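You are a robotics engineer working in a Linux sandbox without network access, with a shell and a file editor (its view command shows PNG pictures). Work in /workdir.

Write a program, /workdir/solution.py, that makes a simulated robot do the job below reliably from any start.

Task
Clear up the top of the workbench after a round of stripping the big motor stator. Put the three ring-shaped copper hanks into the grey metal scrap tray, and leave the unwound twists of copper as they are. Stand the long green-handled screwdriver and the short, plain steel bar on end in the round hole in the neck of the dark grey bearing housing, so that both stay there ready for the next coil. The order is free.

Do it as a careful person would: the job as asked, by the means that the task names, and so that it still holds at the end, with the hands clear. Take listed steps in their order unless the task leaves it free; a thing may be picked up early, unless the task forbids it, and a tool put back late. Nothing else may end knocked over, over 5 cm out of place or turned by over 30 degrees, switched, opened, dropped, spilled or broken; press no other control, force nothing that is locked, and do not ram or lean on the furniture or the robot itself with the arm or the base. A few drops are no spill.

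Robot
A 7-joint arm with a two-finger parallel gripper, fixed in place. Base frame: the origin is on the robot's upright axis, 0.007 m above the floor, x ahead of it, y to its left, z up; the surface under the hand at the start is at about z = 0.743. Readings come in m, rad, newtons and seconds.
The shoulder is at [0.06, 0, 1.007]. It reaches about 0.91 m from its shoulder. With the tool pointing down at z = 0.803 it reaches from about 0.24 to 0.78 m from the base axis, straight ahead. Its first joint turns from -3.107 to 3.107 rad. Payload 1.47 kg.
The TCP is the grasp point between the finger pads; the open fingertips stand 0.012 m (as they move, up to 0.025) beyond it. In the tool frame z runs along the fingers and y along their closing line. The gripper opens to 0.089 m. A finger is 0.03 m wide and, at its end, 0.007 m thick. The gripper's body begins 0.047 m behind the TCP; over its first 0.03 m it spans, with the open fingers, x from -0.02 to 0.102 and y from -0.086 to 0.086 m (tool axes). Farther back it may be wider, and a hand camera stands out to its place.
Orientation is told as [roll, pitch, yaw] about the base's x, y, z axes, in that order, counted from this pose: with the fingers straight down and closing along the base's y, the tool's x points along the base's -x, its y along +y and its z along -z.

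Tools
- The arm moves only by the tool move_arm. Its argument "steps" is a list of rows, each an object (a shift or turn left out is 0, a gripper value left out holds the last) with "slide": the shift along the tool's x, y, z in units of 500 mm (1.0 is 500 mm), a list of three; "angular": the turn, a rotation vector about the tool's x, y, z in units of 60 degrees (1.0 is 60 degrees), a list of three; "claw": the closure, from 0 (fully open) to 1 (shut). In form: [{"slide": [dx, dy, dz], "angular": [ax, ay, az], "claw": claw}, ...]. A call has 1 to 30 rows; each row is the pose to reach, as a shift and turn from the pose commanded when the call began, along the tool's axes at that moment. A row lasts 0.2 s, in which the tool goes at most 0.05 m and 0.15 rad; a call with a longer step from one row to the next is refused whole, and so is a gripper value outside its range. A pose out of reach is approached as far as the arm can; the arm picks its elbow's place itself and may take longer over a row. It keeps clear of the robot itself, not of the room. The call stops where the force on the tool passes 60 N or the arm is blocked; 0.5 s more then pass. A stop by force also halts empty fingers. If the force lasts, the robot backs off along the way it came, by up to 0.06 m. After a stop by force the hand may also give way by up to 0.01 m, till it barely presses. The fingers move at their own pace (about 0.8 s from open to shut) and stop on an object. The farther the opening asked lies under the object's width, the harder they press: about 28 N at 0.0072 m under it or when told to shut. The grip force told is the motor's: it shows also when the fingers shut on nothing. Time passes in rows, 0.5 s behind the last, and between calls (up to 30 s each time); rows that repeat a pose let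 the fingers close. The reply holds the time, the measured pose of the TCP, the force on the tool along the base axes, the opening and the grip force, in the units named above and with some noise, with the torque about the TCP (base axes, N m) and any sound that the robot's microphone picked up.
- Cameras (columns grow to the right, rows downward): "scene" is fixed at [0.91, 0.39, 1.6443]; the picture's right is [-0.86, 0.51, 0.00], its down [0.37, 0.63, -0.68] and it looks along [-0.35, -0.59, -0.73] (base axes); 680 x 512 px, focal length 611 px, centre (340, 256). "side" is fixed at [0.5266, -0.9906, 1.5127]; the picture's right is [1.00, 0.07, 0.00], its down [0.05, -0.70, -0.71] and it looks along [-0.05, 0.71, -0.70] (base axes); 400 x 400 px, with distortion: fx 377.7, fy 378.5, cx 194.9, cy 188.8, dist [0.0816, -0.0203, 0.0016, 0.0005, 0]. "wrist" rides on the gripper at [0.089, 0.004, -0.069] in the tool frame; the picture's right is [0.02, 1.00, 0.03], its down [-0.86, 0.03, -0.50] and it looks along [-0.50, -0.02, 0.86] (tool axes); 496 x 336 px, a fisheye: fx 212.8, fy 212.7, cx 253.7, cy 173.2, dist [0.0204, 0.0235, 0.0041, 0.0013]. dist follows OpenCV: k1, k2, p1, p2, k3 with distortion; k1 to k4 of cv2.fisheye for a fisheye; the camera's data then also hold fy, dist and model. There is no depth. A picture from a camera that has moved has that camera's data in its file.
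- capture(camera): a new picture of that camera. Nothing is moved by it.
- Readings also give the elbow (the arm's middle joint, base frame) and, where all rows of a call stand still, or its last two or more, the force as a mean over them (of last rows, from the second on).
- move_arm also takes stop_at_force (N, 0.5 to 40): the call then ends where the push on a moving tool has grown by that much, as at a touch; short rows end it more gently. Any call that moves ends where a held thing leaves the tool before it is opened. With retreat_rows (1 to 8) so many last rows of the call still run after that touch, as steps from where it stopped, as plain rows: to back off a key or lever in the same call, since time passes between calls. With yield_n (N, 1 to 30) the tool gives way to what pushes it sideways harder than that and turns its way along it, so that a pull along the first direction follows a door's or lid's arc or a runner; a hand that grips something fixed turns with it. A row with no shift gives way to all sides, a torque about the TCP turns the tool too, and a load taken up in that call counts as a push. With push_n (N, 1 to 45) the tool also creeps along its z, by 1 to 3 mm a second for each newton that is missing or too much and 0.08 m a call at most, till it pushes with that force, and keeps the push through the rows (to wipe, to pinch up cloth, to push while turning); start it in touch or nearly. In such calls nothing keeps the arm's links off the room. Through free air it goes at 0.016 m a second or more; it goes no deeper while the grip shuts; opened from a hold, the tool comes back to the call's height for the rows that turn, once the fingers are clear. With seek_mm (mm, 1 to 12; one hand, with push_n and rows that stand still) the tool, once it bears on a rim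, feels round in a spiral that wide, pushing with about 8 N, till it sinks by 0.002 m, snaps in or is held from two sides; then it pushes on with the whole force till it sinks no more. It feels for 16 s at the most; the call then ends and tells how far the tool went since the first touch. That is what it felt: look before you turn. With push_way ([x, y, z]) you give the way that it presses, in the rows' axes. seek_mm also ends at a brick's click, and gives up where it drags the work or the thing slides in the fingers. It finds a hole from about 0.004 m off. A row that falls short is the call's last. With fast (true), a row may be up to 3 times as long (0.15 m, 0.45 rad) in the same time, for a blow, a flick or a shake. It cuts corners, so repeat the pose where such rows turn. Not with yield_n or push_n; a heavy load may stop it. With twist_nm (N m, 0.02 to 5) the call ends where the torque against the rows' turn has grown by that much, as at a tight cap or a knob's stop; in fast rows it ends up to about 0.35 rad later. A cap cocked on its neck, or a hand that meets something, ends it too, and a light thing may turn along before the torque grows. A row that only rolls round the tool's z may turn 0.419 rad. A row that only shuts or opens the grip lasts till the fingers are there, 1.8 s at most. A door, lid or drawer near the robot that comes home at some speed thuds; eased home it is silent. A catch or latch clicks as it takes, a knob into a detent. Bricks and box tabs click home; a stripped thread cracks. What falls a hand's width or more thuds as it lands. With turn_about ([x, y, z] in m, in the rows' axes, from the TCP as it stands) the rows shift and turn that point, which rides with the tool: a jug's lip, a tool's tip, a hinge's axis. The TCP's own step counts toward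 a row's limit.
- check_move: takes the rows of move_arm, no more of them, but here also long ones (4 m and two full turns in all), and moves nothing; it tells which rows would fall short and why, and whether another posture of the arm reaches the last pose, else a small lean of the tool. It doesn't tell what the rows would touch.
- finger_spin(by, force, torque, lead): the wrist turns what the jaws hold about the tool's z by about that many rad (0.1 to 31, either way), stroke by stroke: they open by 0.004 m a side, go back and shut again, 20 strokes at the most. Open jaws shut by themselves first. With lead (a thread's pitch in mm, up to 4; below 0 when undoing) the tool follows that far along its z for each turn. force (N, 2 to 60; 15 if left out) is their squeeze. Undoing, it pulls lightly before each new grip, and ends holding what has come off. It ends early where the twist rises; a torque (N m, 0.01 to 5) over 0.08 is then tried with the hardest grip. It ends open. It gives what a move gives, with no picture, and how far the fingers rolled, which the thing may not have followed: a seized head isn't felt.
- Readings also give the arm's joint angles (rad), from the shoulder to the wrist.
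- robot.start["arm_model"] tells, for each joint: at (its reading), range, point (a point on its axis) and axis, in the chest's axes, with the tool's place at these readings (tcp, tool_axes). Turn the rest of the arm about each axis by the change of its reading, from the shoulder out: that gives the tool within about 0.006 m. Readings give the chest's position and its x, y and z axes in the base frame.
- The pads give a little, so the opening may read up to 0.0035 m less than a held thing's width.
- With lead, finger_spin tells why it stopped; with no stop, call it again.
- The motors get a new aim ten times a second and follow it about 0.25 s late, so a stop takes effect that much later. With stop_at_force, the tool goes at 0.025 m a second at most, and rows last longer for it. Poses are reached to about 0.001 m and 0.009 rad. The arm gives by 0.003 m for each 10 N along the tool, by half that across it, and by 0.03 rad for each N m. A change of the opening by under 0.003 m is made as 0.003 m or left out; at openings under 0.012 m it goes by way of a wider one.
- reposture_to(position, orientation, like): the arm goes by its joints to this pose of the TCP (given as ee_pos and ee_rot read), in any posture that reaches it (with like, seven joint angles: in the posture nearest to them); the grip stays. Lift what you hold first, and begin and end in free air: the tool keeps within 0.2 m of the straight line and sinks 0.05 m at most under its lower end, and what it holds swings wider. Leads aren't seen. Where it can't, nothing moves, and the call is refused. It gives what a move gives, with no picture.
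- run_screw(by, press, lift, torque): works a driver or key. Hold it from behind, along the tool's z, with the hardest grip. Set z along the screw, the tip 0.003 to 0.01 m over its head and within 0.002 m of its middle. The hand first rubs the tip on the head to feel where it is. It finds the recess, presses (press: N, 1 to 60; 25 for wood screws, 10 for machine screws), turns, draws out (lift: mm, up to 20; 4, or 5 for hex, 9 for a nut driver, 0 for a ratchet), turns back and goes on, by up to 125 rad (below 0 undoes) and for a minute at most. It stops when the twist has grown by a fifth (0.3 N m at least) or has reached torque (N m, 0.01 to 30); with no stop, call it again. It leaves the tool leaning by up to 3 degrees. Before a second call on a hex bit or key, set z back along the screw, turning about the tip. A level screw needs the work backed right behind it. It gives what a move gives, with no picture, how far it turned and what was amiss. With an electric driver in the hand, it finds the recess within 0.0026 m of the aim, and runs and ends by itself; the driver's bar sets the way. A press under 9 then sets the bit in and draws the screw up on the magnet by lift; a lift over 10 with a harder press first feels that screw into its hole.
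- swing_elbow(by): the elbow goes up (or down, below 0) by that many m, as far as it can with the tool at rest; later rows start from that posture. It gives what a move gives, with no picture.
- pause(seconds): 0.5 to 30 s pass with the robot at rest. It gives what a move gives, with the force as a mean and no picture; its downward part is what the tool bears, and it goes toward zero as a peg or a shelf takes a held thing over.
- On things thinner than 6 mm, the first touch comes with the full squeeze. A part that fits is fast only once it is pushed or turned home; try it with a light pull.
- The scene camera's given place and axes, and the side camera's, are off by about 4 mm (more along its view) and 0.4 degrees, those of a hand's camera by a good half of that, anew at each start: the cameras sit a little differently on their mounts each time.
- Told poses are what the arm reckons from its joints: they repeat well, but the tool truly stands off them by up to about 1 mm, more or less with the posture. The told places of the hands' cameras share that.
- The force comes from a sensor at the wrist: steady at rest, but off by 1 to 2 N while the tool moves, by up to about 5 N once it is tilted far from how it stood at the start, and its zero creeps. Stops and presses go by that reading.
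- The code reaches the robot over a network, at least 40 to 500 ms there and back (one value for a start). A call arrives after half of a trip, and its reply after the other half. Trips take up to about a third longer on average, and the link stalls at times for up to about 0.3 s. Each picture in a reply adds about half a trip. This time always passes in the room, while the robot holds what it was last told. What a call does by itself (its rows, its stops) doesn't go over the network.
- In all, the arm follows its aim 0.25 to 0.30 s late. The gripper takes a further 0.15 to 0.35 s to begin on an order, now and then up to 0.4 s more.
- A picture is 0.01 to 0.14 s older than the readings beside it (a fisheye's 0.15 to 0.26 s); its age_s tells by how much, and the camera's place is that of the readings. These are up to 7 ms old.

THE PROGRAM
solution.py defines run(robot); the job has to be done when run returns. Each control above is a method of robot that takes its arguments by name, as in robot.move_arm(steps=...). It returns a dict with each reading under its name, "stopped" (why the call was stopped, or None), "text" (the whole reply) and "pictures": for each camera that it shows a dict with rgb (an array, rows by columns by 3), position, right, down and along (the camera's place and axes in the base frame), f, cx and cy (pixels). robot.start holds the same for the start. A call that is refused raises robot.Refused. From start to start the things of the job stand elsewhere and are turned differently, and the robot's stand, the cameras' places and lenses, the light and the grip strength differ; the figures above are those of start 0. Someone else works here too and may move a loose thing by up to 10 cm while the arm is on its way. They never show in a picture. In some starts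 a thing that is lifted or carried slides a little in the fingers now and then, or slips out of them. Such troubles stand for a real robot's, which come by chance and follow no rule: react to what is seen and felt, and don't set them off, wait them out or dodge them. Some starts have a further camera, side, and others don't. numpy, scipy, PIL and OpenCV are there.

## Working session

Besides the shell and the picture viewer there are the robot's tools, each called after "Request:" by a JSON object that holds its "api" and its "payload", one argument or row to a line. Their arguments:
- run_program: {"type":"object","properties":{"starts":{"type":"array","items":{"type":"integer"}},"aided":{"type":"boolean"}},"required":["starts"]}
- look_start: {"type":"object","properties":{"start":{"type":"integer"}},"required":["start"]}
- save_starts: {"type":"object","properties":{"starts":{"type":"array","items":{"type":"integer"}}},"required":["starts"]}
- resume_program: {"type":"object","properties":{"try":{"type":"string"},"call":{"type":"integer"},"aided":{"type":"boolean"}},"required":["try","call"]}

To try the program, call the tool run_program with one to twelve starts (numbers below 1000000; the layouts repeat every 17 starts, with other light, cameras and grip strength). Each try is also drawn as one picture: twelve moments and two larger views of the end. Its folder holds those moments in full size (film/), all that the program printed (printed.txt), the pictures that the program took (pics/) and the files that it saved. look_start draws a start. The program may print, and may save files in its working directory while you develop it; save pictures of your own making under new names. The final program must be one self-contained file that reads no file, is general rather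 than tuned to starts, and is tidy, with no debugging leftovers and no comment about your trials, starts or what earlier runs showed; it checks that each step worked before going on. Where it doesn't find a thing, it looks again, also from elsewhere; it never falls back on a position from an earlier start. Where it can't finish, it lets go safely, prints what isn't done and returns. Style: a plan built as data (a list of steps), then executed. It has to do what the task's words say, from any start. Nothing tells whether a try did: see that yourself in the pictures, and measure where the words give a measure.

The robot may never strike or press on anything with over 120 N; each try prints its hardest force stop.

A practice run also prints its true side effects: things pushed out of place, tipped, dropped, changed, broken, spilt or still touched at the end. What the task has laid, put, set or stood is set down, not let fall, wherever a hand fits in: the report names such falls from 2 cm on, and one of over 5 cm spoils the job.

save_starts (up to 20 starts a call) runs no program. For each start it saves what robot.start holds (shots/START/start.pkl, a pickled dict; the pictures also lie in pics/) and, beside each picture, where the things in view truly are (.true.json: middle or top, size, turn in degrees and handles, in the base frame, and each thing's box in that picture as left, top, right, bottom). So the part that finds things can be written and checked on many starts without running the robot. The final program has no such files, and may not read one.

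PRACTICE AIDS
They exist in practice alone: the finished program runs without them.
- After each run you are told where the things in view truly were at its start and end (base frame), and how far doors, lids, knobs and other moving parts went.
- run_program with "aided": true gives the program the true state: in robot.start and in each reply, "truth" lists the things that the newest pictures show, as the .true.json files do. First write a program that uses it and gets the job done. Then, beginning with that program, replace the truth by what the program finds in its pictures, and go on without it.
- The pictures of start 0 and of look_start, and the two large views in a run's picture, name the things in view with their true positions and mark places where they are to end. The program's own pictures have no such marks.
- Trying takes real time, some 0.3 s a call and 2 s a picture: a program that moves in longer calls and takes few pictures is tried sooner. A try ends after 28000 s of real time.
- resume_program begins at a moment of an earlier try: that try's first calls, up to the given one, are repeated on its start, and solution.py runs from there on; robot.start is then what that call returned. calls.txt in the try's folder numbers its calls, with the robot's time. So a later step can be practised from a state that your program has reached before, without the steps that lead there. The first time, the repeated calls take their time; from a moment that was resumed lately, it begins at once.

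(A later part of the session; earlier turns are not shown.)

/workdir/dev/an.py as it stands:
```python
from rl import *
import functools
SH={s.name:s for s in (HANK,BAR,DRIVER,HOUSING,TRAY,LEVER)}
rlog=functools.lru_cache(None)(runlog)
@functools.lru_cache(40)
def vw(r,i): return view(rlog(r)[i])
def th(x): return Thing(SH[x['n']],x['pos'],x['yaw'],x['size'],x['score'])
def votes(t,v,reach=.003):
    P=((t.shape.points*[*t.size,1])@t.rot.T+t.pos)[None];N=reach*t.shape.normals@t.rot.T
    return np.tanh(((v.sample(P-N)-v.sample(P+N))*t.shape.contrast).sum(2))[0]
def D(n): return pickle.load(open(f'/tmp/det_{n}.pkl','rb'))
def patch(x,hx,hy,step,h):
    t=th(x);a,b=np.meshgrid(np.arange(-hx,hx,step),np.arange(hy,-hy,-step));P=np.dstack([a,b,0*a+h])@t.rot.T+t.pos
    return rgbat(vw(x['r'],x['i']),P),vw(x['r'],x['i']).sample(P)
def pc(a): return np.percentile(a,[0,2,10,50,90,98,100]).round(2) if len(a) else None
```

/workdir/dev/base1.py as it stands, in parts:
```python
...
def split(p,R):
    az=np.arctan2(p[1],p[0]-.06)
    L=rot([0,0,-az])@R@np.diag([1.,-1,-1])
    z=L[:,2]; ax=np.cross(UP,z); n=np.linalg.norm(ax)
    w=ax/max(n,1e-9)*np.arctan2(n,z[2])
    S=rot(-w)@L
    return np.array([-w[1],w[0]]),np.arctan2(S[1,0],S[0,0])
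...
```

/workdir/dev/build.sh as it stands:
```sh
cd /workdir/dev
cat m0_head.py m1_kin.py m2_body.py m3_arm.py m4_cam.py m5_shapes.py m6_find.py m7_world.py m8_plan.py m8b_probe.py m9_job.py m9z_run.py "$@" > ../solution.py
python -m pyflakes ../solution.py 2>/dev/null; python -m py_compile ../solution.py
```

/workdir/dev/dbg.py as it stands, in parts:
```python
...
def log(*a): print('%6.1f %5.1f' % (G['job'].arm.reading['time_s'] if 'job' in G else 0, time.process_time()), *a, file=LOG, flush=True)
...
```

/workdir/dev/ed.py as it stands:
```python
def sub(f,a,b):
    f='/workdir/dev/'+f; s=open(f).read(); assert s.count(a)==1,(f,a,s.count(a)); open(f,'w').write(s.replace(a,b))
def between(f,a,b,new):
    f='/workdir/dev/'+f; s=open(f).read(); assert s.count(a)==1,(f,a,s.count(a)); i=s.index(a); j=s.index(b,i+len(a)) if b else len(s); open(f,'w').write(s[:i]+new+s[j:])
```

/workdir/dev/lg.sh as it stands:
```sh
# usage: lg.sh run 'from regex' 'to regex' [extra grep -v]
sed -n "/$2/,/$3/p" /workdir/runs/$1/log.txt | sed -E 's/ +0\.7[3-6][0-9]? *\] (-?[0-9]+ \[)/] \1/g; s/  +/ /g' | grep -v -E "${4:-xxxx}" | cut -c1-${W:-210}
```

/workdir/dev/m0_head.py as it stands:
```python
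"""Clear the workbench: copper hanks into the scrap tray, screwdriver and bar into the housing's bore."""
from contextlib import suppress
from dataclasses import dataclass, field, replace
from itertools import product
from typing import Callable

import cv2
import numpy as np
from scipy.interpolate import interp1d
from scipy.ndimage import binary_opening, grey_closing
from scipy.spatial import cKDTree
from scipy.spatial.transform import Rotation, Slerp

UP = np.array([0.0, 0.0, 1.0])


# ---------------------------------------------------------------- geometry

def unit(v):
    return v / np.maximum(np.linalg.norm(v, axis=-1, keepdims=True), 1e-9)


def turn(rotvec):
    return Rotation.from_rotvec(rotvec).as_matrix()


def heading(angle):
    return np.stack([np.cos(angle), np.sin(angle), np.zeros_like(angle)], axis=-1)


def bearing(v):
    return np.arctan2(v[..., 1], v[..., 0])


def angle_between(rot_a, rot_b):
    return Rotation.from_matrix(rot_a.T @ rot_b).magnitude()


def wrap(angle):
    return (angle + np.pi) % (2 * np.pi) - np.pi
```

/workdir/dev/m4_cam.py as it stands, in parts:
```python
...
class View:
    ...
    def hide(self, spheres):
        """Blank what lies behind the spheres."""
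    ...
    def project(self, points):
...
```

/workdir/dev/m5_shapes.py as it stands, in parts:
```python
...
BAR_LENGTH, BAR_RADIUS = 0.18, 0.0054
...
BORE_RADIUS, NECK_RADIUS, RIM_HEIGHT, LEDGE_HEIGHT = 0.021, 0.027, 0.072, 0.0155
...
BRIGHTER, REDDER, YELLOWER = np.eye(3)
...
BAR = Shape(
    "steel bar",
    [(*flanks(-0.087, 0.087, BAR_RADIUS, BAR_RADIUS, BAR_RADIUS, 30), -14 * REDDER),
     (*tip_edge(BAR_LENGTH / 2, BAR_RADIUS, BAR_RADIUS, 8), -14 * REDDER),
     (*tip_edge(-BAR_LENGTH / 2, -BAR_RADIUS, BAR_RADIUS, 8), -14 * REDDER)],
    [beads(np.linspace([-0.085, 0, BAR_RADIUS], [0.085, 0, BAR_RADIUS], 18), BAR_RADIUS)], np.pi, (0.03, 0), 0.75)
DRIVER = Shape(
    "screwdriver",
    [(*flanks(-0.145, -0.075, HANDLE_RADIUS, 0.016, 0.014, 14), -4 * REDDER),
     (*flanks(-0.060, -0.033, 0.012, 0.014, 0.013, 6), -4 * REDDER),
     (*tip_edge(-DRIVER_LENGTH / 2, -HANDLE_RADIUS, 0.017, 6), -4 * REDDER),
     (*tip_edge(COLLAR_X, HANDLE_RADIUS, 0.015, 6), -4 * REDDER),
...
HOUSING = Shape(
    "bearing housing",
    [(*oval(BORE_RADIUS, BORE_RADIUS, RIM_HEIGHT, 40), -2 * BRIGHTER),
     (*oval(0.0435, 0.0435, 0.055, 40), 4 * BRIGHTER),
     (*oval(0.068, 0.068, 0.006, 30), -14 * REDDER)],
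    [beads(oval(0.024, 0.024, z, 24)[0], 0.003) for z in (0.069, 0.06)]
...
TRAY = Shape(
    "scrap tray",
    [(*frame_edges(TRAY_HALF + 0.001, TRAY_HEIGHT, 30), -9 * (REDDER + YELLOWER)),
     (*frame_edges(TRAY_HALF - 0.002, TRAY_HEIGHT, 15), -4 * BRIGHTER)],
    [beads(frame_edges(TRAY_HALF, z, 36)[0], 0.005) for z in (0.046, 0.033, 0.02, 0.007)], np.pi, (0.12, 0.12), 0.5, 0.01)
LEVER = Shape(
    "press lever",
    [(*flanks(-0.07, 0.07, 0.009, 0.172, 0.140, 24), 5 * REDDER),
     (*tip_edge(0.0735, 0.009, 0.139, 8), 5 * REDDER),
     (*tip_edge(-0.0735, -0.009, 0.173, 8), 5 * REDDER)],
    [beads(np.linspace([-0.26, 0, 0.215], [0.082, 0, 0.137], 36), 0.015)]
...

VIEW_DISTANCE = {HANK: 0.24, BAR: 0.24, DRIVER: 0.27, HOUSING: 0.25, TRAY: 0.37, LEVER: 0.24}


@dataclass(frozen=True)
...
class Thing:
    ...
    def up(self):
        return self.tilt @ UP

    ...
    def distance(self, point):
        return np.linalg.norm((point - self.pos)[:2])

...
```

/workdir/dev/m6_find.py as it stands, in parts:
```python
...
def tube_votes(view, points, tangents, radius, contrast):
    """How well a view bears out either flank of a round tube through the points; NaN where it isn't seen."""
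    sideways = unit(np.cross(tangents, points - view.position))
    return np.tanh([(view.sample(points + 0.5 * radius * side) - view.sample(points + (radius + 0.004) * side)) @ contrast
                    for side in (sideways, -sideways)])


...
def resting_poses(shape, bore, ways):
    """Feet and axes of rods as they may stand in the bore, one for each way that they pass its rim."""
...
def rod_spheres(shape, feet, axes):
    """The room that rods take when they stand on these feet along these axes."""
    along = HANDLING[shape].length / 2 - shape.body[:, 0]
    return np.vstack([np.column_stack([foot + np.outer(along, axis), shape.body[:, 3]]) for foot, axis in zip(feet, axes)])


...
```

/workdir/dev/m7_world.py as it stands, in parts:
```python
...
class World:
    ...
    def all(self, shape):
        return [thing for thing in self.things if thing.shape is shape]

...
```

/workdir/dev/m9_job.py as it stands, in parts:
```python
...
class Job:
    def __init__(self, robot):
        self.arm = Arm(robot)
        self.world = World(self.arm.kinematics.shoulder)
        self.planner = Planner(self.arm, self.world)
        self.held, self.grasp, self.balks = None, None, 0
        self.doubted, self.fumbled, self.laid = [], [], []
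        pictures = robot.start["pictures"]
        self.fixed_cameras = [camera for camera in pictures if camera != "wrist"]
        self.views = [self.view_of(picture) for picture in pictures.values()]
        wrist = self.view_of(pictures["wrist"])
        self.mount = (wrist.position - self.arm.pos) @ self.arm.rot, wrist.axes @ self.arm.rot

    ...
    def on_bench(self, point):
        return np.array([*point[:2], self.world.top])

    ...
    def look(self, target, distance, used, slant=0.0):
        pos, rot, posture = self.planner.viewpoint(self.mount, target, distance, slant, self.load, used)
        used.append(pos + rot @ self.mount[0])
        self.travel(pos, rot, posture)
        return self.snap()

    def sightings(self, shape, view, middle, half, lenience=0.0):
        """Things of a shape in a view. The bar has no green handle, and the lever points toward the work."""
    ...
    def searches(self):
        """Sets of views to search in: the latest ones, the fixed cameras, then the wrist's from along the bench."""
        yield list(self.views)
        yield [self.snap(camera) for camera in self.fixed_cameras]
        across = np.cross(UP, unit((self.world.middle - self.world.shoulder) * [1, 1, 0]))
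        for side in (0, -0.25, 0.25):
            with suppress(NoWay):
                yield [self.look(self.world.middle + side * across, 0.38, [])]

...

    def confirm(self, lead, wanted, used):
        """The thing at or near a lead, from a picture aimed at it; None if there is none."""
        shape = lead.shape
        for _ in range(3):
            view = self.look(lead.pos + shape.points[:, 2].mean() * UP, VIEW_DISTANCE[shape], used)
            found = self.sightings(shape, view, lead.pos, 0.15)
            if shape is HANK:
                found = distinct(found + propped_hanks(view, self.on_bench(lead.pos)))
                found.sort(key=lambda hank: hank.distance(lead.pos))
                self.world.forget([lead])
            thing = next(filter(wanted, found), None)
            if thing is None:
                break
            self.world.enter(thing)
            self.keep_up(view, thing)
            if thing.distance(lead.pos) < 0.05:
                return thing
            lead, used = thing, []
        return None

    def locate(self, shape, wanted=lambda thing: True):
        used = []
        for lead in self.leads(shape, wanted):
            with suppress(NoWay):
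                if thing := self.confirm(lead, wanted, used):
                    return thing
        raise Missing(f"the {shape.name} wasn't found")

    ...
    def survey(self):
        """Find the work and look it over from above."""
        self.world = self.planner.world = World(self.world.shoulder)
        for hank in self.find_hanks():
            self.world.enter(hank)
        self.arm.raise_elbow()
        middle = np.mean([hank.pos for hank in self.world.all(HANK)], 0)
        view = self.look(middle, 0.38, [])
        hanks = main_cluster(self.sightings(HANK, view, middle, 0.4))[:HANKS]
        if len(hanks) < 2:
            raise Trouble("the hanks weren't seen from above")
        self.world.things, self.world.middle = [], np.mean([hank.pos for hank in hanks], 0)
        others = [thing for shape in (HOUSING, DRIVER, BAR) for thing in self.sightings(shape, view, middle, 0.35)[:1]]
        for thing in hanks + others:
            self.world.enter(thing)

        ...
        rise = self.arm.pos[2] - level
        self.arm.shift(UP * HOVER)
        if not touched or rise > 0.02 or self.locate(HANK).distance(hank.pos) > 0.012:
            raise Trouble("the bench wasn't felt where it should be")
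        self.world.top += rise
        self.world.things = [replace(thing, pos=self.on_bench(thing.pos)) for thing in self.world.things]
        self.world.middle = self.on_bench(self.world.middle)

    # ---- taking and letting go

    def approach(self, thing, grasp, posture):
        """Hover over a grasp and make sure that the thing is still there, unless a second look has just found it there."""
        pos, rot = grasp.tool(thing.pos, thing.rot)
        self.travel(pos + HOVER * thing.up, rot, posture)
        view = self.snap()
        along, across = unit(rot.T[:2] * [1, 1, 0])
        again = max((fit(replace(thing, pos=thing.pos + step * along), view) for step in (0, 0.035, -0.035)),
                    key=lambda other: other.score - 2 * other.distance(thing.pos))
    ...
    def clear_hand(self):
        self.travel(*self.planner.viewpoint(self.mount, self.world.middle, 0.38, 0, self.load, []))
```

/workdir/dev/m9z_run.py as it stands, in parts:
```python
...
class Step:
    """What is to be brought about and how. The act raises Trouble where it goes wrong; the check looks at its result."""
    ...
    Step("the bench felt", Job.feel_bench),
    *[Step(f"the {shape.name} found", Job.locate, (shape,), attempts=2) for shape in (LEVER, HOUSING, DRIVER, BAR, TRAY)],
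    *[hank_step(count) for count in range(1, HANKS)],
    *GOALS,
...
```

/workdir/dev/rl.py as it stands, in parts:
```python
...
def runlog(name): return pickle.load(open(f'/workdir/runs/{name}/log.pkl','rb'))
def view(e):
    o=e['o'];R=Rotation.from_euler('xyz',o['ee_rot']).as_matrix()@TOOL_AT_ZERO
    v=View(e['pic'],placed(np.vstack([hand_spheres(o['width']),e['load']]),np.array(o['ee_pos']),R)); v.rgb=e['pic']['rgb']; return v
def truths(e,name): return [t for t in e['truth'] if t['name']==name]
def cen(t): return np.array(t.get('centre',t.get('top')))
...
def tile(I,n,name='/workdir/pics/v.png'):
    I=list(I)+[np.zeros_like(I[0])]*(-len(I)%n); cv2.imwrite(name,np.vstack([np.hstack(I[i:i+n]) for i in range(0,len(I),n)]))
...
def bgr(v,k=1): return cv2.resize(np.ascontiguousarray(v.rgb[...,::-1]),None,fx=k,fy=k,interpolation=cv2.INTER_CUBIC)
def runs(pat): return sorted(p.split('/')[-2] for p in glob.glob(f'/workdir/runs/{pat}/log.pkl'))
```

View /workdir/pics/v.png

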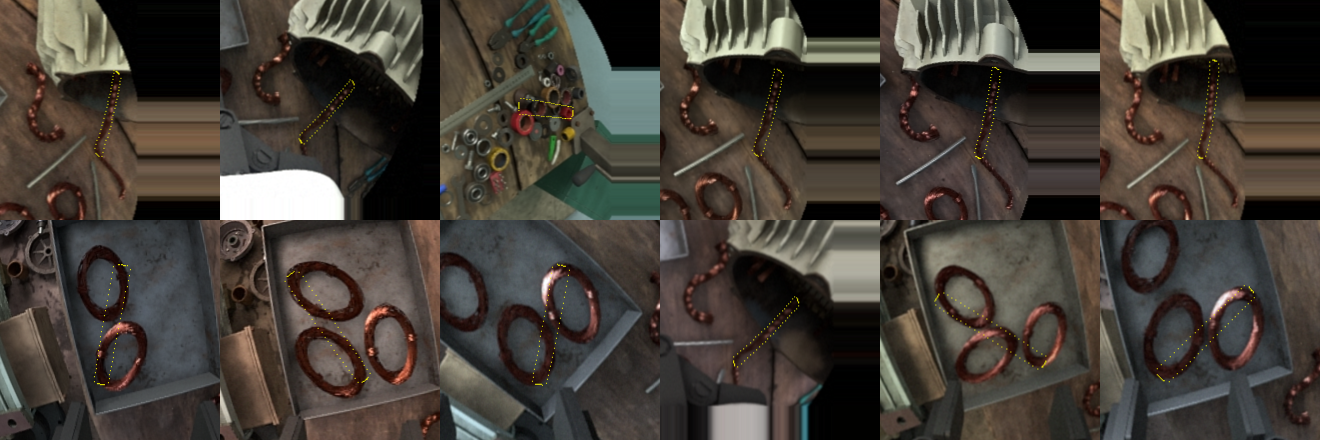

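```bash
cd /workdir/dev; cat > /tmp/e.py <<'E'
import sys; sys.path.insert(0,'/workdir/dev')
from ed import *
between('m9_job.py','''        across = np.cross(UP, unit((self.world.middle''','    def confirm','''        outward = (self.world.middle - self.world.shoulder) * [1, 1, 0]
        for side in (0, -0.2, -0.4, 0.2, 0.4):
            target = self.on_bench(self.world.shoulder + turn(side / np.linalg.norm(outward) * UP) @ outward)
            with suppress(NoWay):
                yield [self.look(target, SURVEY_DISTANCE, self.searched[side])]

    def leads(self, shape, wanted):
        """Places to look for a thing: where it was, then what wider and wider searches turn up."""
        yield from sorted(filter(wanted, self.world.all(shape)), key=lambda thing: thing.distance(self.arm.pos))
        lenience = 0.25 if shape is LEVER else 0.12
        for views in self.searches():
            found = [thing for view in views for thing in self.sightings(shape, view, self.world.middle, 0.5, lenience)
                     if wanted(thing)]
            for _ in range(2):
                if found:
                    lead = max(found, key=lambda thing: thing.score)
                    found = [thing for thing in found if thing.distance(lead.pos) > 0.1]
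                    yield lead

''')
sub('m9_job.py','''        self.doubted, self.fumbled, self.laid = [], [], []
''','''        self.doubted, self.fumbled, self.laid = [], [], []
        self.searched = defaultdict(lambda: deque(maxlen=1))
''')
sub('m9_job.py','view = self.look(middle, 0.38, [])','view = self.look(middle, SURVEY_DISTANCE, [])')
sub('m9_job.py','self.world.middle, 0.38, 0,','self.world.middle, SURVEY_DISTANCE, 0,')
sub('m5_shapes.py','''

VIEW_DISTANCE =''','''
SURVEY_DISTANCE = 0.39
VIEW_DISTANCE =''')
sub('m0_head.py','from contextlib','from collections import defaultdict, deque\nfrom contextlib')
sub('m9_job.py','''    # ---- taking and letting go
''','''    def find_lever(self):
        """The press stands beside the work, not behind it; its lever juts out over the bench and has to be kept clear of."""
        middle, shoulder = self.world.middle, self.world.shoulder
        farthest = np.linalg.norm((middle - shoulder)[:2]) + 0.15
        self.locate(LEVER, lambda lever: lever.distance(middle) > 0.2 and lever.distance(shoulder) < farthest)

    # ---- taking and letting go
''')
sub('m9z_run.py','''    *[Step(f"the {shape.name} found", Job.locate, (shape,), attempts=2) for shape in (LEVER, HOUSING, DRIVER, BAR, TRAY)],
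''','''    Step(f"the {LEVER.name} found", Job.find_lever, attempts=2),
    *[Step(f"the {shape.name} found", Job.locate, (shape,), attempts=2) for shape in (HOUSING, DRIVER, BAR, TRAY)],
''')
E
python /tmp/e.py; sh build.sh dbg.py; python fa.py '032*' | cut -c1-14,75-; grep -c LEANT ../runs/03[12]*/log.txt | grep -v ':0'; W=170 sh lg.sh 032_start213 'STEP 1 of' 'END' 'sightings|confirm|travel' | head -12
```

```text
032_start205 he -0.18 lean -108 gap 0.182 t=353 sph 11 q3 -0.15 moved 0.000
032_start210 h-0.17 lean -102 gap 0.184 t=350 sph 11 q3 -0.22 moved 0.000
032_start213 he -0.18 lean -125 gap 0.171 t=364 sph 11 q3 -0.04 moved 0.000
032_start214 he -0.18 lean -101 gap 0.189 t=305 sph 11 q3 -0.23 moved 0.001
032_start215 he -0.19 lean -104 gap 0.182 t=337 sph 10 q3 0.06 moved 0.000
032_start216 hide -0.20 lean -107 gap 0.171 t=360 sph 11 q3 -0.21 moved 0.000
032_start217 hide -0.18 lean -117 gap 0.165 t=296 sph 10 q3 0.07 moved 0.000
032_start218 h-0.16 lean -116 gap 0.143 t=328 sph 10 q3 0.27 moved 0.000
032_start219 he -0.17 lean -92 gap 0.177 t=334 sph 11 q3 -0.22 moved 0.000
032_start220 hide -0.20 lean -122 gap 0.179 t=681 sph 11 q3 0.09 moved 0.000
 86.3 10.9 ==== STEP 1 of 3 hanks in the tray
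 92.2 10.9 PICTURE 15 wrist
 92.2 11.4 next_hank [] -> <hank [0.55 0.241] 4 [1.002 1.052] 0.88>
 95.9 12.1 open_to 0.054 0.054 [0.3, 0.1, -0.2] 
 101.0 12.1 PICTURE 16 wrist
 105.5 12.1 lower [0.0600 0.0060 3 [0. 0. 1.]] -> 0.0139
 109.1 12.1 open_to 0 0.0 [-0.7, 0.4, 11.8] 
 111.7 12.1 open_to 0.054 0.054 [0.0, 0.1, 0.0] 
 113.2 12.1 take [<hank [0.55 0.241] 4 [1.002 1.052] 0.88> .] RAISED Trouble("the fingers didn't close on the hank")
 117.3 12.2 PICTURE 17 wrist
 117.3 12.5 next_hank [] -> <hank [0.548 0.241] 7 [0.991 1.058] 0.86>
 120.2 13.1 open_to 0.054 0.054 [0.2, 0.1, -0.3] 
```

Request:
{"api": "run_program", "payload": {
  "starts": [220,221,222,223,224,225,226,227,228],
  "aided": true
}}

```text
start 220: the program ran to its end; ended at 359 s after 177 calls; force stops 0; side effects: none; picture: runs/033_start220/film.png
truly, at the start (base frame, m): tied copper hank middle [0.588, -0.149, 0.761], turned -41.0 degrees; copper scrap tray top [0.771, 0.012, 0.753], turned -131.0 degrees; tied copper hank middle [0.469, -0.252, 0.761], turned -125.0 degrees; tied copper hank middle [0.521, -0.356, 0.761], turned -130.0 degrees; flat screwdriver middle [0.461, -0.481, 0.762], turned 25.0 degrees; bearing housing bore top [0.358, -0.398, 0.766], turned -118.0 degrees; steel bar middle [0.606, -0.315, 0.756], turned -53.0 degrees; copper scrap tray middle [0.771, 0.012, 0.779], turned -131.0 degrees
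truly, at the end (base frame, m): tied copper hank middle [0.788, 0.102, 0.764], turned -11.0 degrees; copper scrap tray top [0.771, 0.012, 0.753], turned -131.0 degrees; tied copper hank middle [0.804, -0.019, 0.764], turned -41.0 degrees; tied copper hank middle [0.674, -0.033, 0.764], turned -42.0 degrees; flat screwdriver middle [0.315, -0.421, 0.902], turned 28.0 degrees; bearing housing bore top [0.358, -0.398, 0.766], turned -118.0 degrees; steel bar middle [0.336, -0.379, 0.847], turned -34.0 degrees; pulled copper coil middle [0.709, -0.262, 0.759]; burnt copper coil middle [0.904, -0.322, 0.974]; bearing housing middle [0.358, -0.398, 0.787], turned -118.0 degrees; burnt copper coil middle [0.898, -0.375, 1.01]; half drawn copper coil middle [0.682, -0.455, 0.786]; copper scrap tray middle [0.771, 0.012, 0.779], turned -131.0 degrees; burnt copper coil middle [0.915, -0.293, 0.911]; burnt copper coil middle [0.909, -0.299, 0.874]; motor stator middle [0.891, -0.418, 0.959], turned -102.0 degrees
truly, parts that move: press lever turns from 0 (shut) to 100 (open) degrees: -0 at the start, -0 to -0 on the way, -0 at the end; press ram slides from 0 (shut) to 38 (open) mm: -0 at the start, -0 to -0 on the way, -0 at the end
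All done.
t=359 pics=33 cpu=18 top=0.7516

start 221: the program ran to its end; ended at 508 s after 209 calls; force stops 0; side effects: none; picture: runs/033_start221/film.png
truly, at the start (base frame, m): tied copper hank middle [0.621, -0.184, 0.755], turned -58.0 degrees; copper scrap tray top [0.831, -0.033, 0.746], turned -132.0 degrees; tied copper hank middle [0.513, -0.286, 0.755], turned -143.0 degrees; tied copper hank middle [0.572, -0.39, 0.755], turned -118.0 degrees; flat screwdriver middle [0.509, -0.519, 0.755], turned 22.0 degrees; bearing housing bore top [0.417, -0.431, 0.758], turned -132.0 degrees; steel bar middle [0.662, -0.358, 0.748], turned -54.0 degrees; bearing housing middle [0.417, -0.431, 0.779], turned -132.0 degrees; pulled copper coil middle [0.765, -0.306, 0.752]; copper scrap tray middle [0.831, -0.033, 0.773], turned -132.0 degrees
truly, at the end (base frame, m): tied copper hank middle [0.833, 0.046, 0.758], turned 18.0 degrees; copper scrap tray top [0.831, -0.033, 0.746], turned -132.0 degrees; tied copper hank middle [0.738, -0.073, 0.758], turned 81.0 degrees; tied copper hank middle [0.859, -0.067, 0.758], turned 20.0 degrees; flat screwdriver middle [0.381, -0.468, 0.897], turned 44.0 degrees; steel bar middle [0.409, -0.419, 0.849], turned 113.0 degrees; bearing housing middle [0.417, -0.431, 0.779], turned -132.0 degrees; pulled copper coil middle [0.765, -0.306, 0.752]; half drawn copper coil middle [0.736, -0.499, 0.779]; press lever middle [0.242, -0.605, 0.922], turned to -0.0 degrees (shut 0.0, open 100.0); 21 mm shim ring middle [0.491, -0.615, 0.745], turned -161.0 degrees; rubber sealing ring middle [0.388, -0.623, 0.745], turned -132.0 degrees; burnt copper coil middle [0.959, -0.369, 0.966]
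truly, parts that move: press lever turns from 0 (shut) to 100 (open) degrees: -0 at the start, -0 to -0 on the way, -0 at the end; press ram slides from 0 (shut) to 38 (open) mm: -0 at the start, -0 to -0 on the way, -0 at the end
the screwdriver standing in the housing: the blade didn't find the middle of the bore
All done.
t=508 pics=34 cpu=20 top=0.7432

start 222: the program ran to its end; ended at 375 s after 177 calls; force stops 0; side effects: none; picture: runs/033_start222/film.png
truly, at the start (base frame, m): tied copper hank middle [0.584, 0.31, 0.753], turned 12.0 degrees; copper scrap tray top [0.64, 0.548, 0.746], turned -90.0 degrees; tied copper hank middle [0.547, 0.183, 0.753], turned -97.0 degrees; tied copper hank middle [0.689, 0.083, 0.753], turned -87.0 degrees; flat screwdriver middle [0.723, -0.029, 0.755], turned 63.0 degrees; steel bar middle [0.729, 0.193, 0.749], turned -12.0 degrees; bearing housing middle [0.595, -0.029, 0.779], turned -88.0 degrees; press lever middle [0.58, -0.271, 0.922], turned to -0.0 degrees (shut 0.0, open 100.0)
truly, at the end (base frame, m): tied copper hank middle [0.583, 0.594, 0.757], turned 89.0 degrees; copper scrap tray top [0.64, 0.548, 0.746], turned -90.0 degrees; tied copper hank middle [0.591, 0.462, 0.757], turned -118.0 degrees; tied copper hank middle [0.692, 0.465, 0.757], turned -121.0 degrees; flat screwdriver middle [0.593, -0.078, 0.894], turned 85.0 degrees; steel bar middle [0.609, -0.027, 0.849], turned 94.0 degrees; bearing housing middle [0.595, -0.029, 0.779], turned -88.0 degrees; pulled copper coil middle [0.772, 0.301, 0.752]; half drawn copper coil middle [0.879, 0.137, 0.779]; press lever middle [0.58, -0.271, 0.922], turned to -0.0 degrees (shut 0.0, open 100.0); burnt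 copper coil middle [0.989, 0.339, 1.002]; burnt copper coil middle [0.959, 0.383, 0.966]; rubber sealing ring middle [0.701, -0.187, 0.745], turned -90.0 degrees; burnt copper coil middle [1.03, 0.275, 0.989]
truly, parts that move: press lever turns from 0 (shut) to 100 (open) degrees: -0 at the start, -0 to -0 on the way, -0 at the end; press ram slides from 0 (shut) to 38 (open) mm: -0 at the start, -0 to -0 on the way, -0 at the end
All done.
t=375 pics=33 cpu=17 top=0.7434

start 223: the program ran to its end; ended at 428 s after 199 calls; force stops 0; side effects: none; picture: runs/033_start223/film.png
truly, at the start (base frame, m): tied copper hank middle [0.674, -0.293, 0.754], turned -68.0 degrees; copper scrap tray top [0.858, -0.129, 0.745], turned -137.0 degrees; tied copper hank middle [0.553, -0.388, 0.754], turned -153.0 degrees; tied copper hank middle [0.576, -0.509, 0.754], turned -130.0 degrees; flat screwdriver middle [0.517, -0.613, 0.755], turned 17.0 degrees; steel bar middle [0.684, -0.463, 0.748], turned -59.0 degrees; press lever middle [0.243, -0.671, 0.922], turned to -0.0 degrees (shut 0.0, open 100.0); bearing housing middle [0.424, -0.507, 0.779], turned -135.0 degrees; press ram middle [0.16, -0.724, 0.845], slid to -0.0 (shut 0.0, open 0.038); bolt and nut middle [0.31, -0.681, 0.762], turned 48.0 degrees; bolt and nut middle [0.329, -0.714, 0.751], turned -159.0 degrees; rubber sealing ring middle [0.388, -0.702, 0.745], turned -137.0 degrees
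truly, at the end (base frame, m): tied copper hank middle [0.855, -0.063, 0.756], turned -18.0 degrees; copper scrap tray top [0.858, -0.129, 0.745], turned -137.0 degrees; tied copper hank middle [0.754, -0.135, 0.756], turned 43.0 degrees; tied copper hank middle [0.825, -0.229, 0.756], turned -77.0 degrees; flat screwdriver middle [0.385, -0.533, 0.894], turned 33.0 degrees; steel bar middle [0.438, -0.513, 0.849], turned -61.0 degrees; bearing housing middle [0.424, -0.507, 0.779], turned -135.0 degrees; press lever middle [0.243, -0.671, 0.922], turned to -0.0 degrees (shut 0.0, open 100.0); pulled copper coil middle [0.792, -0.42, 0.752]; half drawn copper coil middle [0.746, -0.61, 0.779]; rubber sealing ring middle [0.388, -0.702, 0.745], turned -137.0 degrees; bolt and nut middle [0.31, -0.681, 0.762], turned 48.0 degrees; 21 mm shim ring middle [0.487, -0.751, 0.745], turned -173.0 degrees
truly, parts that move: press lever turns from 0 (shut) to 100 (open) degrees: -0 at the start, -0 to -0 on the way, -0 at the end; press ram slides from 0 (shut) to 38 (open) mm: -0 at the start, -0 to -0 on the way, -0 at the end
the screwdriver standing in the housing: it has left the fingers
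All done.
t=427 pics=37 cpu=18 top=0.7435

start 224: the program ran to its end; ended at 1085 s after 620 calls; force stops 0; side effects: none; picture: runs/033_start224/film.png
truly, at the start (base frame, m): tied copper hank middle [0.609, 0.384, 0.755], turned -176.0 degrees; copper scrap tray top [0.598, 0.646, 0.747], turned -86.0 degrees; tied copper hank middle [0.585, 0.251, 0.755], turned -89.0 degrees; tied copper hank middle [0.718, 0.211, 0.755], turned -95.0 degrees; flat screwdriver middle [0.747, 0.071, 0.756], turned 70.0 degrees; steel bar middle [0.747, 0.3, 0.75], turned -8.0 degrees
truly, at the end (base frame, m): tied copper hank middle [0.526, 0.661, 0.758], turned -82.0 degrees; copper scrap tray top [0.598, 0.645, 0.747], turned -86.0 degrees; tied copper hank middle [0.568, 0.536, 0.758], turned 164.0 degrees; tied copper hank middle [0.639, 0.627, 0.758], turned 6.0 degrees; flat screwdriver middle [0.628, 0.037, 0.896], turned 104.0 degrees; bearing housing bore top [0.618, 0.084, 0.76], turned -84.0 degrees; steel bar middle [0.592, 0.07, 0.841], turned 34.0 degrees; bearing housing middle [0.618, 0.084, 0.781], turned -84.0 degrees; pulled copper coil middle [0.782, 0.41, 0.753]; half drawn copper coil middle [0.9, 0.254, 0.78]
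truly, parts that move: press lever turns from 0 (shut) to 100 (open) degrees: -0 at the start, -0 to -0 on the way, -0 at the end; press ram slides from 0 (shut) to 38 (open) mm: -0 at the start, -0 to -0 on the way, -0 at the end
the steel bar standing in the housing: not seen
the steel bar standing in the housing: not seen
the steel bar standing in the housing: not seen
the steel bar standing in the housing: not seen
the steel bar standing in the housing: not seen
the steel bar standing in the housing: not seen
the steel bar standing in the housing: not seen
the steel bar standing in the housing: not seen
the steel bar standing in the housing: not seen
the steel bar standing in the housing: not seen
the steel bar standing in the housing: not seen
the steel bar standing in the housing: not seen
Not done: the steel bar standing in the housing
t=1085 pics=184 cpu=52 top=0.7453

start 225: the program ran to its end; ended at 384 s after 182 calls; force stops 0; side effects: none; picture: runs/033_start225/film.png
truly, at the start (base frame, m): tied copper hank middle [0.275, 0.626, 0.752], turned 33.0 degrees; copper scrap tray top [0.125, 0.826, 0.744], turned -50.0 degrees; tied copper hank middle [0.305, 0.488, 0.752], turned 115.0 degrees; tied copper hank middle [0.446, 0.515, 0.752], turned -47.0 degrees; flat screwdriver middle [0.561, 0.439, 0.753], turned 103.0 degrees; steel bar middle [0.423, 0.613, 0.747], turned 28.0 degrees; bearing housing middle [0.462, 0.351, 0.778], turned -40.0 degrees
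truly, at the end (base frame, m): tied copper hank middle [0.131, 0.732, 0.755], turned -18.0 degrees; copper scrap tray top [0.125, 0.826, 0.744], turned -50.0 degrees; tied copper hank middle [0.022, 0.852, 0.755], turned -73.0 degrees; tied copper hank middle [0.214, 0.806, 0.755], turned -83.0 degrees; flat screwdriver middle [0.499, 0.32, 0.893], turned 141.0 degrees; bearing housing bore top [0.462, 0.351, 0.757], turned -40.0 degrees; steel bar middle [0.449, 0.342, 0.848], turned -127.0 degrees; bearing housing middle [0.462, 0.351, 0.778], turned -40.0 degrees; pulled copper coil middle [0.386, 0.722, 0.75]; half drawn copper coil middle [0.573, 0.666, 0.777]; 21 mm shim ring middle [0.631, 0.397, 0.743], turned -11.0 degrees; press lever middle [0.608, 0.161, 0.921], turned to -0.0 degrees (shut 0.0, open 100.0); burnt copper coil middle [0.527, 0.892, 1.001]; burnt copper coil middle [0.476, 0.905, 0.965]; burnt copper coil middle [0.6, 0.869, 0.988]; motor stator middle [0.569, 0.878, 0.95], turned -21.0 degrees
truly, parts that move: press lever turns from 0 (shut) to 100 (open) degrees: -0 at the start, -0 to -0 on the way, -0 at the end; press ram slides from 0 (shut) to 38 (open) mm: -0 at the start, -0 to -0 on the way, -0 at the end
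All done.
t=384 pics=33 cpu=20 top=0.7413

start 226: the program ran to its end; ended at 396 s after 199 calls; force stops 0; side effects: none; picture: runs/033_start226/film.png
truly, at the start (base frame, m): tied copper hank middle [0.549, 0.37, 0.77], turned -15.0 degrees; copper scrap tray top [0.544, 0.64, 0.761], turned -90.0 degrees; tied copper hank middle [0.542, 0.217, 0.77], turned -84.0 degrees; tied copper hank middle [0.65, 0.185, 0.77], turned -91.0 degrees; flat screwdriver middle [0.683, 0.05, 0.77], turned 68.0 degrees; bearing housing bore top [0.551, 0.054, 0.774], turned -98.0 degrees; steel bar middle [0.681, 0.279, 0.764], turned -11.0 degrees
truly, at the end (base frame, m): tied copper hank middle [0.498, 0.658, 0.773], turned 30.0 degrees; copper scrap tray top [0.544, 0.64, 0.761], turned -90.0 degrees; tied copper hank middle [0.603, 0.575, 0.773], turned -91.0 degrees; tied copper hank middle [0.498, 0.541, 0.773], turned 150.0 degrees; flat screwdriver middle [0.544, 0.003, 0.909], turned 87.0 degrees; steel bar middle [0.536, 0.059, 0.864], turned -167.0 degrees; bearing housing middle [0.548, 0.051, 0.794], turned -98.0 degrees; half drawn copper coil middle [0.831, 0.227, 0.794]; pulled copper coil middle [0.72, 0.387, 0.767]; press lever middle [0.544, -0.189, 0.937], turned to -0.0 degrees (shut 0.0, open 100.0); 21 mm shim ring middle [0.73, -0.028, 0.76], turned -74.0 degrees; hex nut middle [0.724, -0.068, 0.767], turned -86.0 degrees; rubber sealing ring middle [0.663, -0.102, 0.76], turned -89.0 degrees; burnt copper coil middle [0.936, 0.432, 1.017]; burnt copper coil middle [0.905, 0.474, 0.981]; burnt copper coil middle [0.979, 0.368, 1.004]
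truly, parts that move: press lever turns from 0 (shut) to 100 (open) degrees: -0 at the start, -0 to -0 on the way, -0 at the end; press ram slides from 0 (shut) to 38 (open) mm: -0 at the start, -0 to -0 on the way, -0 at the end
2 of 3 hanks in the tray: the fingers didn't close on the hank
2 of 3 hanks in the tray: the hank isn't where it was
All done.
t=396 pics=39 cpu=21 top=0.7591

start 227: the program ran to its end; ended at 351 s after 180 calls; force stops 0; side effects: none; picture: runs/033_start227/film.png
truly, at the start (base frame, m): tied copper hank middle [0.198, 0.637, 0.769], turned -144.0 degrees; copper scrap tray top [0.036, 0.822, 0.76], turned -42.0 degrees; tied copper hank middle [0.288, 0.499, 0.769], turned -49.0 degrees; tied copper hank middle [0.403, 0.555, 0.769], turned -33.0 degrees; flat screwdriver middle [0.526, 0.489, 0.769], turned 115.0 degrees; steel bar middle [0.36, 0.651, 0.763], turned 36.0 degrees
truly, at the end (base frame, m): tied copper hank middle [0.052, 0.73, 0.772], turned -44.0 degrees; copper scrap tray top [0.036, 0.822, 0.76], turned -42.0 degrees; tied copper hank middle [-0.059, 0.838, 0.772], turned 110.0 degrees; tied copper hank middle [0.129, 0.804, 0.772], turned -72.0 degrees; flat screwdriver middle [0.465, 0.359, 0.909], turned 132.0 degrees; steel bar middle [0.44, 0.41, 0.864], turned -14.0 degrees; bearing housing middle [0.434, 0.397, 0.794], turned -54.0 degrees; pulled copper coil middle [0.309, 0.754, 0.766]; half drawn copper coil middle [0.502, 0.724, 0.793]; press lever middle [0.605, 0.228, 0.937], turned to -0.0 degrees (shut 0.0, open 100.0)
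truly, parts that move: press lever turns from 0 (shut) to 100 (open) degrees: -0 at the start, -0 to -0 on the way, -0 at the end; press ram slides from 0 (shut) to 38 (open) mm: -0 at the start, -0 to -0 on the way, -0 at the end
All done.
t=351 pics=34 cpu=20 top=0.7575

start 228: the program ran to its end; ended at 404 s after 186 calls; force stops 0; side effects: none; picture: runs/033_start228/film.png
truly, at the start (base frame, m): tied copper hank middle [0.24, 0.411, 0.763], turned 174.0 degrees; copper scrap tray top [0.276, 0.658, 0.755], turned -84.0 degrees; tied copper hank middle [0.259, 0.269, 0.763], turned -82.0 degrees; tied copper hank middle [0.391, 0.228, 0.763], turned -93.0 degrees; flat screwdriver middle [0.421, 0.093, 0.765], turned 70.0 degrees; bearing housing bore top [0.285, 0.094, 0.768], turned -103.0 degrees; steel bar middle [0.404, 0.315, 0.758], turned -6.0 degrees; half drawn copper coil middle [0.558, 0.275, 0.789]; bearing housing middle [0.285, 0.094, 0.789], turned -103.0 degrees; pulled copper coil middle [0.434, 0.426, 0.762]; burnt copper coil middle [0.716, 0.384, 0.95]; burnt copper coil middle [0.646, 0.488, 1.012]; motor stator middle [0.673, 0.454, 0.962], turned -55.0 degrees; burnt copper coil middle [0.611, 0.528, 0.976]; rubber sealing ring middle [0.423, -0.051, 0.756], turned -114.0 degrees; burnt copper coil middle [0.724, 0.392, 0.877]
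truly, at the end (base frame, m): tied copper hank middle [0.243, 0.73, 0.766], turned -110.0 degrees; copper scrap tray top [0.276, 0.658, 0.755], turned -84.0 degrees; tied copper hank middle [0.332, 0.629, 0.766], turned -55.0 degrees; tied copper hank middle [0.248, 0.562, 0.766], turned -174.0 degrees; flat screwdriver middle [0.302, 0.049, 0.904], turned 112.0 degrees; bearing housing bore top [0.285, 0.094, 0.768], turned -103.0 degrees; steel bar middle [0.27, 0.099, 0.859], turned 55.0 degrees; pulled copper coil middle [0.434, 0.426, 0.762]; half drawn copper coil middle [0.558, 0.275, 0.789]; bearing housing middle [0.285, 0.094, 0.789], turned -103.0 degrees; burnt copper coil middle [0.646, 0.488, 1.012]; burnt copper coil middle [0.611, 0.528, 0.976]; motor stator middle [0.673, 0.454, 0.962], turned -55.0 degrees; burnt copper coil middle [0.716, 0.384, 0.95]; burnt copper coil middle [0.597, 0.556, 0.914]; burnt copper coil middle [0.597, 0.547, 0.876]
truly, parts that move: press lever turns from 0 (shut) to 100 (open) degrees: -0 at the start, -0 to -0 on the way, -0 at the end; press ram slides from 0 (shut) to 38 (open) mm: -0 at the start, -0 to -0 on the way, -0 at the end
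All done.
t=404 pics=33 cpu=17 top=0.7535
```

```bash
cd /workdir/dev; cat bv.py; cat > /tmp/a.py <<'E'
import sys; sys.path.insert(0,'/workdir/dev')
from an import *
for r in runs('03[123]*'):
    L=runlog(r);B=[truths(e,'steel bar')[0] for e in L if truths(e,'steel bar')][-1];H=[truths(e,'bearing housing')[0] for e in L if truths(e,'bearing housing')][-1]
    D=[truths(e,'flat screwdriver')[0] for e in L if truths(e,'flat screwdriver')][-1]
    top=H['foot_top_z'][0];d=cen(B)-cen(H);lo,hi=B['foot_top_z'];Ln,w=B['size'][:2]
    a=np.linspace(0.06,1.5,300);lean=a[np.abs(Ln*np.cos(a)+w*np.sin(a)-(hi-lo)).argmin()]
    S=[l.split()[5] for l in open(f'/workdir/runs/{r}/log.txt') if 'standing steel' in l]
    if np.hypot(*d[:2])>.017 or len(S)>2: print(r,'off %.3f dir %.0f rel driver %.0f foot %.3f lean %.0f'%(np.hypot(*d[:2]),np.degrees(bearing(d)),np.degrees(wrap(bearing(d)-bearing(cen(D)-cen(H)))),lo-top,np.degrees(lean)),B['size'],S[:6])
E
python /tmp/a.py; W=150 sh lg.sh 033_start224 'STEP the steel bar standing' 'standing steel' 'sightings|travel' | tail -12
```

```text
from an import *
import re
I=[]
for r in runs(sys.argv[1]):
    L=open(f'/workdir/runs/{r}/log.txt').read().split('\n')
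    for a,b in zip(L,L[1:]):
        if 'standing steel bar' in b:
            i=int(a.split()[3]);e=rlog(r)[i];v=vw(r,i);bore=[t[1] for t in e['things'] if t[0]=='bearing housing'][0]
            c=v.project(bore+0.11*UP).astype(int);im=np.pad(bgr(v),((80,80),(80,80),(0,0)))[c[1]:c[1]+160,c[0]:c[0]+160]
            im=cv2.resize(im,None,fx=2,fy=2,interpolation=cv2.INTER_CUBIC);cv2.putText(im,r[4:]+' '+b.split()[5],(3,14),0,.5,(0,255,255));I.append(im)
tile(I[:20],5)
031_start204 off 0.026 dir 40 rel driver 176 foot 0.016 lean 25 [0.18, 0.011, 0.01] ['0.88', '0.91']
031_start210 off 0.262 dir 92 rel driver 46 foot 0.000 lean 86 [0.18, 0.011, 0.01] ['0.34', '0.37', '0.40', '0.36', '0.40', '0.39']
031_start211 off 0.015 dir 152 rel driver -140 foot 0.016 lean 7 [0.18, 0.011, 0.01] ['0.50', '0.96', '0.70']
032_start213 off 0.015 dir 28 rel driver 141 foot 0.016 lean 7 [0.18, 0.011, 0.01] ['0.32', '0.93', '0.32', '0.93']
032_start217 off 0.015 dir -28 rel driver 128 foot 0.016 lean 7 [0.18, 0.011, 0.01] ['0.47', '0.91', '0.46', '0.91']
032_start219 off 0.029 dir -2 rel driver 77 foot 0.015 lean 30 [0.18, 0.011, 0.01] ['0.89', '0.43', '0.78']
033_start220 off 0.029 dir 139 rel driver -69 foot 0.015 lean 29 [0.18, 0.011, 0.01] ['0.69', '0.82']
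033_start223 off 0.015 dir -23 rel driver 123 foot 0.016 lean 7 [0.18, 0.011, 0.01] ['0.39', '0.89', '0.90']
033_start224 off 0.030 dir -152 rel driver -74 foot 0.015 lean 30 [0.18, 0.011, 0.01] ['0.34', '0.38', '0.20', '0.36', '0.40', '0.23']
033_start226 off 0.014 dir 146 rel driver -119 foot 0.016 lean 7 [0.18, 0.011, 0.01] ['0.41', '0.90', '0.58', '0.92']
033_start228 off 0.016 dir 162 rel driver -129 foot 0.016 lean 7 [0.18, 0.011, 0.01] ['0.57', '0.96', '0.51', '0.95']
 311.9 17.3 open_to 0 0.0109 [-0.3, 1.2, 2.0] 
 314.2 17.3 take [<steel bar [0.746 0.3] 172 [1.007 1. ] 0.95> .] -> None
 327.5 17.4 sound [0.0520] -> 0.0520 tip [0.007 0.002 0.052] [0.0, 0.7, -1.3]
 330.3 17.4 sidle [[ 0.024 0.006 -0. ]] -> True tip [0.016 0.003 0.051] [-0.2, 0.4, -1.6]
 335.8 17.4 sound [] -> 0.0160 tip [0.014 0.003 0.016] [-0.1, 0.4, 0.1]
 337.3 17.4 open_to 0.02 0.0199 [0.1, 0.3, -0.3] 
 339.0 17.4 open_to 0.045 0.0448 [0.1, 0.4, -0.1] 
 349.2 17.6 PICTURE 29 wrist
 349.2 17.6 standing steel bar 0.34 way 48 lean 154
 708.9 34.5 ==== STEP the steel bar standing in the housing
 714.8 34.5 PICTURE 106 wrist
 714.8 34.6 standing steel bar 0.39 way -27 lean 157
```

```bash
cd /workdir/dev; cat > bv.py <<'E'
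from an import *
I=[]
for r in [r for p in sys.argv[1:] for r in runs(p)]:
    L=open(f'/workdir/runs/{r}/log.txt').read().split('\n');n=0
    for a,b in zip(L,L[1:]):
        if 'standing steel bar' in b and float(b.split()[5])<.6 and n<(3 if '224' in r else 1):
            n+=1
            i=int(a.split()[3]);e=rlog(r)[i];v=vw(r,i);bore=[t[1] for t in e['things'] if t[0]=='bearing housing'][0]
            c=v.project(bore+0.11*UP).astype(int);im=np.pad(bgr(v),((90,90),(90,90),(0,0)))[c[1]:c[1]+180,c[0]:c[0]+180]
            im=cv2.resize(im,(300,300),interpolation=cv2.INTER_CUBIC);cv2.putText(im,r[4:]+' '+b.split()[5],(3,14),0,.5,(0,255,255));I.append(im)
tile(I[:10],5)
E
python bv.py '03[23]*'
```

```text
(no output)
```

View /workdir/pics/v.png

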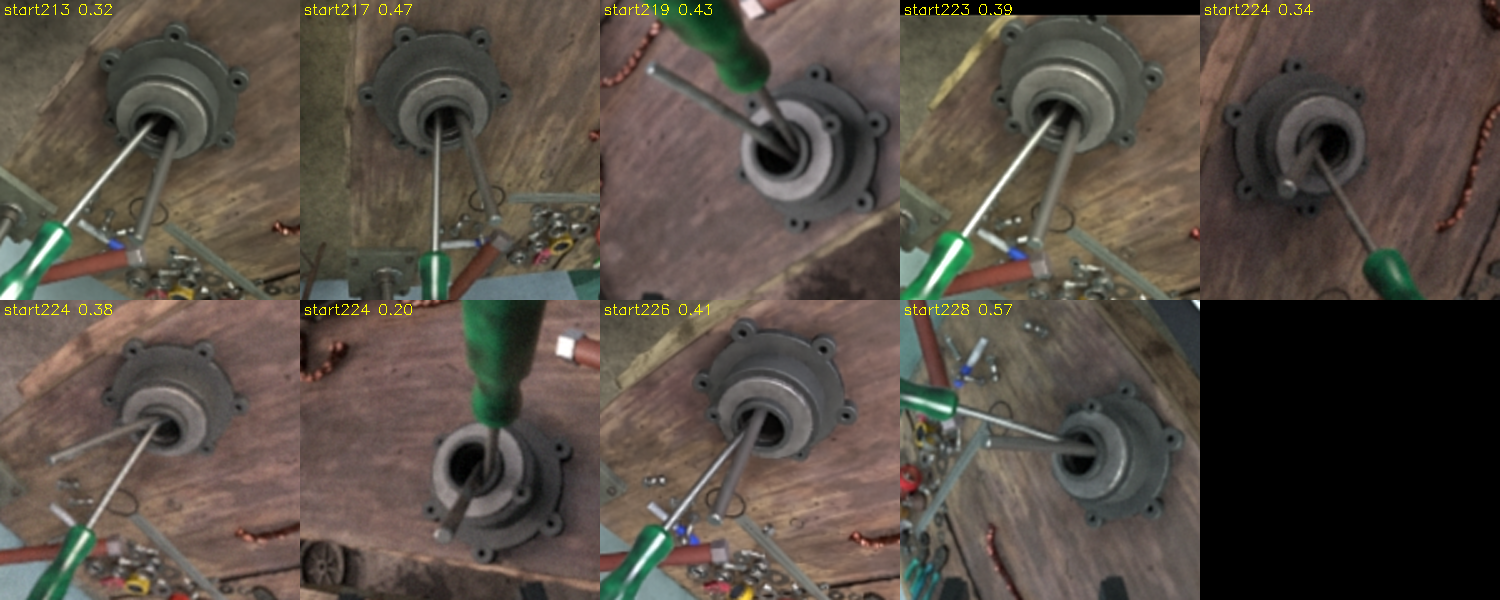

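```bash
cd /workdir/dev; cat > bs2.py <<'E'
from an import *
def variants(view,bore):
    count,random=6000,np.random.default_rng(0)
    feet,axes=resting_poses(BAR,bore,random.uniform(0,2*np.pi,count));feet+=random.normal(0,0.0015,(count,3))
    points=feet[:,None]+np.linspace(.105,.17,16)[:,None]*axes[:,None];rays=points-view.position
    beside=np.linalg.norm(view.position+rays*(bore-view.position)[2]/rays[...,2:]-bore,axis=2)>0.07
    def sc(v):
        v=np.where(beside,v,np.nan);return (np.nansum(v,-1)/np.maximum(np.isfinite(v).sum(-1),12))
    T=lambda c,r=BAR_RADIUS:tube_votes(view,points,axes[:,None],r,c)
    a=T(-10*REDDER-4*BRIGHTER);b=T(-12*REDDER-12*YELLOWER-4*BRIGHTER);c=T(-15*REDDER-15*YELLOWER);d=T(-8*BRIGHTER)
    return [sc(a.min(0)).max(),sc(a).min(0).max(),sc(b.min(0)).max(),sc(b).min(0).max(),sc(c.min(0)).max(),sc(c).min(0).max(),sc(d.min(0)).max()]
P,N=[],[]
for r in runs('03[0123]*'):
    L=open(f'/workdir/runs/{r}/log.txt').read().split('\n');n=0
    for a,b in zip(L,L[1:]):
        if ' standing s' in b and 'PICTURE' in a and n<8 and r!='031_start210':
            n+=1;i=int(a.split()[3]);e=rlog(r)[i];v=view(e);bore=[t[1] for t in e['things'] if t[0]=='bearing housing'][0]
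            D=truths(e,'flat screwdriver')
            if D and cen(D[0])[2]>.86:
                c=cen(D[0]);u=unit((c-bore)*[1,1,0]);ax=unit(c-(bore+u*.017+RIM_HEIGHT*UP));v.hide(rod_spheres(DRIVER,[c-ax*.162],[ax]))
            B=truths(e,'steel bar');yes=bool(B) and cen(B[0])[2]>.82
            if yes and 'steel' in b: P.append(variants(v,bore))
            if not yes: N.append(variants(v,bore))
    rlog.cache_clear()
P,N=np.array(P),np.array(N);print(len(P),len(N))
print('neg',np.percentile(N,[50,90,100],axis=0),sep='\n');print('pos',np.percentile(P,[0,5,10,20,30,50],axis=0),sep='\n');print((P>N.max(0)+.05).mean(0))
E
python bs2.py
```

```text
76 49
neg
[[0.388 0.406 0.459 0.493 0.438 0.45  0.348]
 [0.463 0.511 0.534 0.589 0.486 0.516 0.526]
 [0.786 0.796 0.921 0.925 0.986 0.989 0.67 ]]
pos
[[0.239 0.296 0.339 0.379 0.387 0.41  0.211]
 [0.362 0.403 0.444 0.453 0.48  0.489 0.316]
 [0.412 0.456 0.6   0.611 0.59  0.632 0.344]
 [0.525 0.612 0.729 0.799 0.625 0.719 0.43 ]
 [0.648 0.7   0.801 0.839 0.718 0.773 0.495]
 [0.753 0.813 0.888 0.908 0.816 0.856 0.675]]
[0.395 0.434 0.079 0.118 0.    0.    0.474]
```

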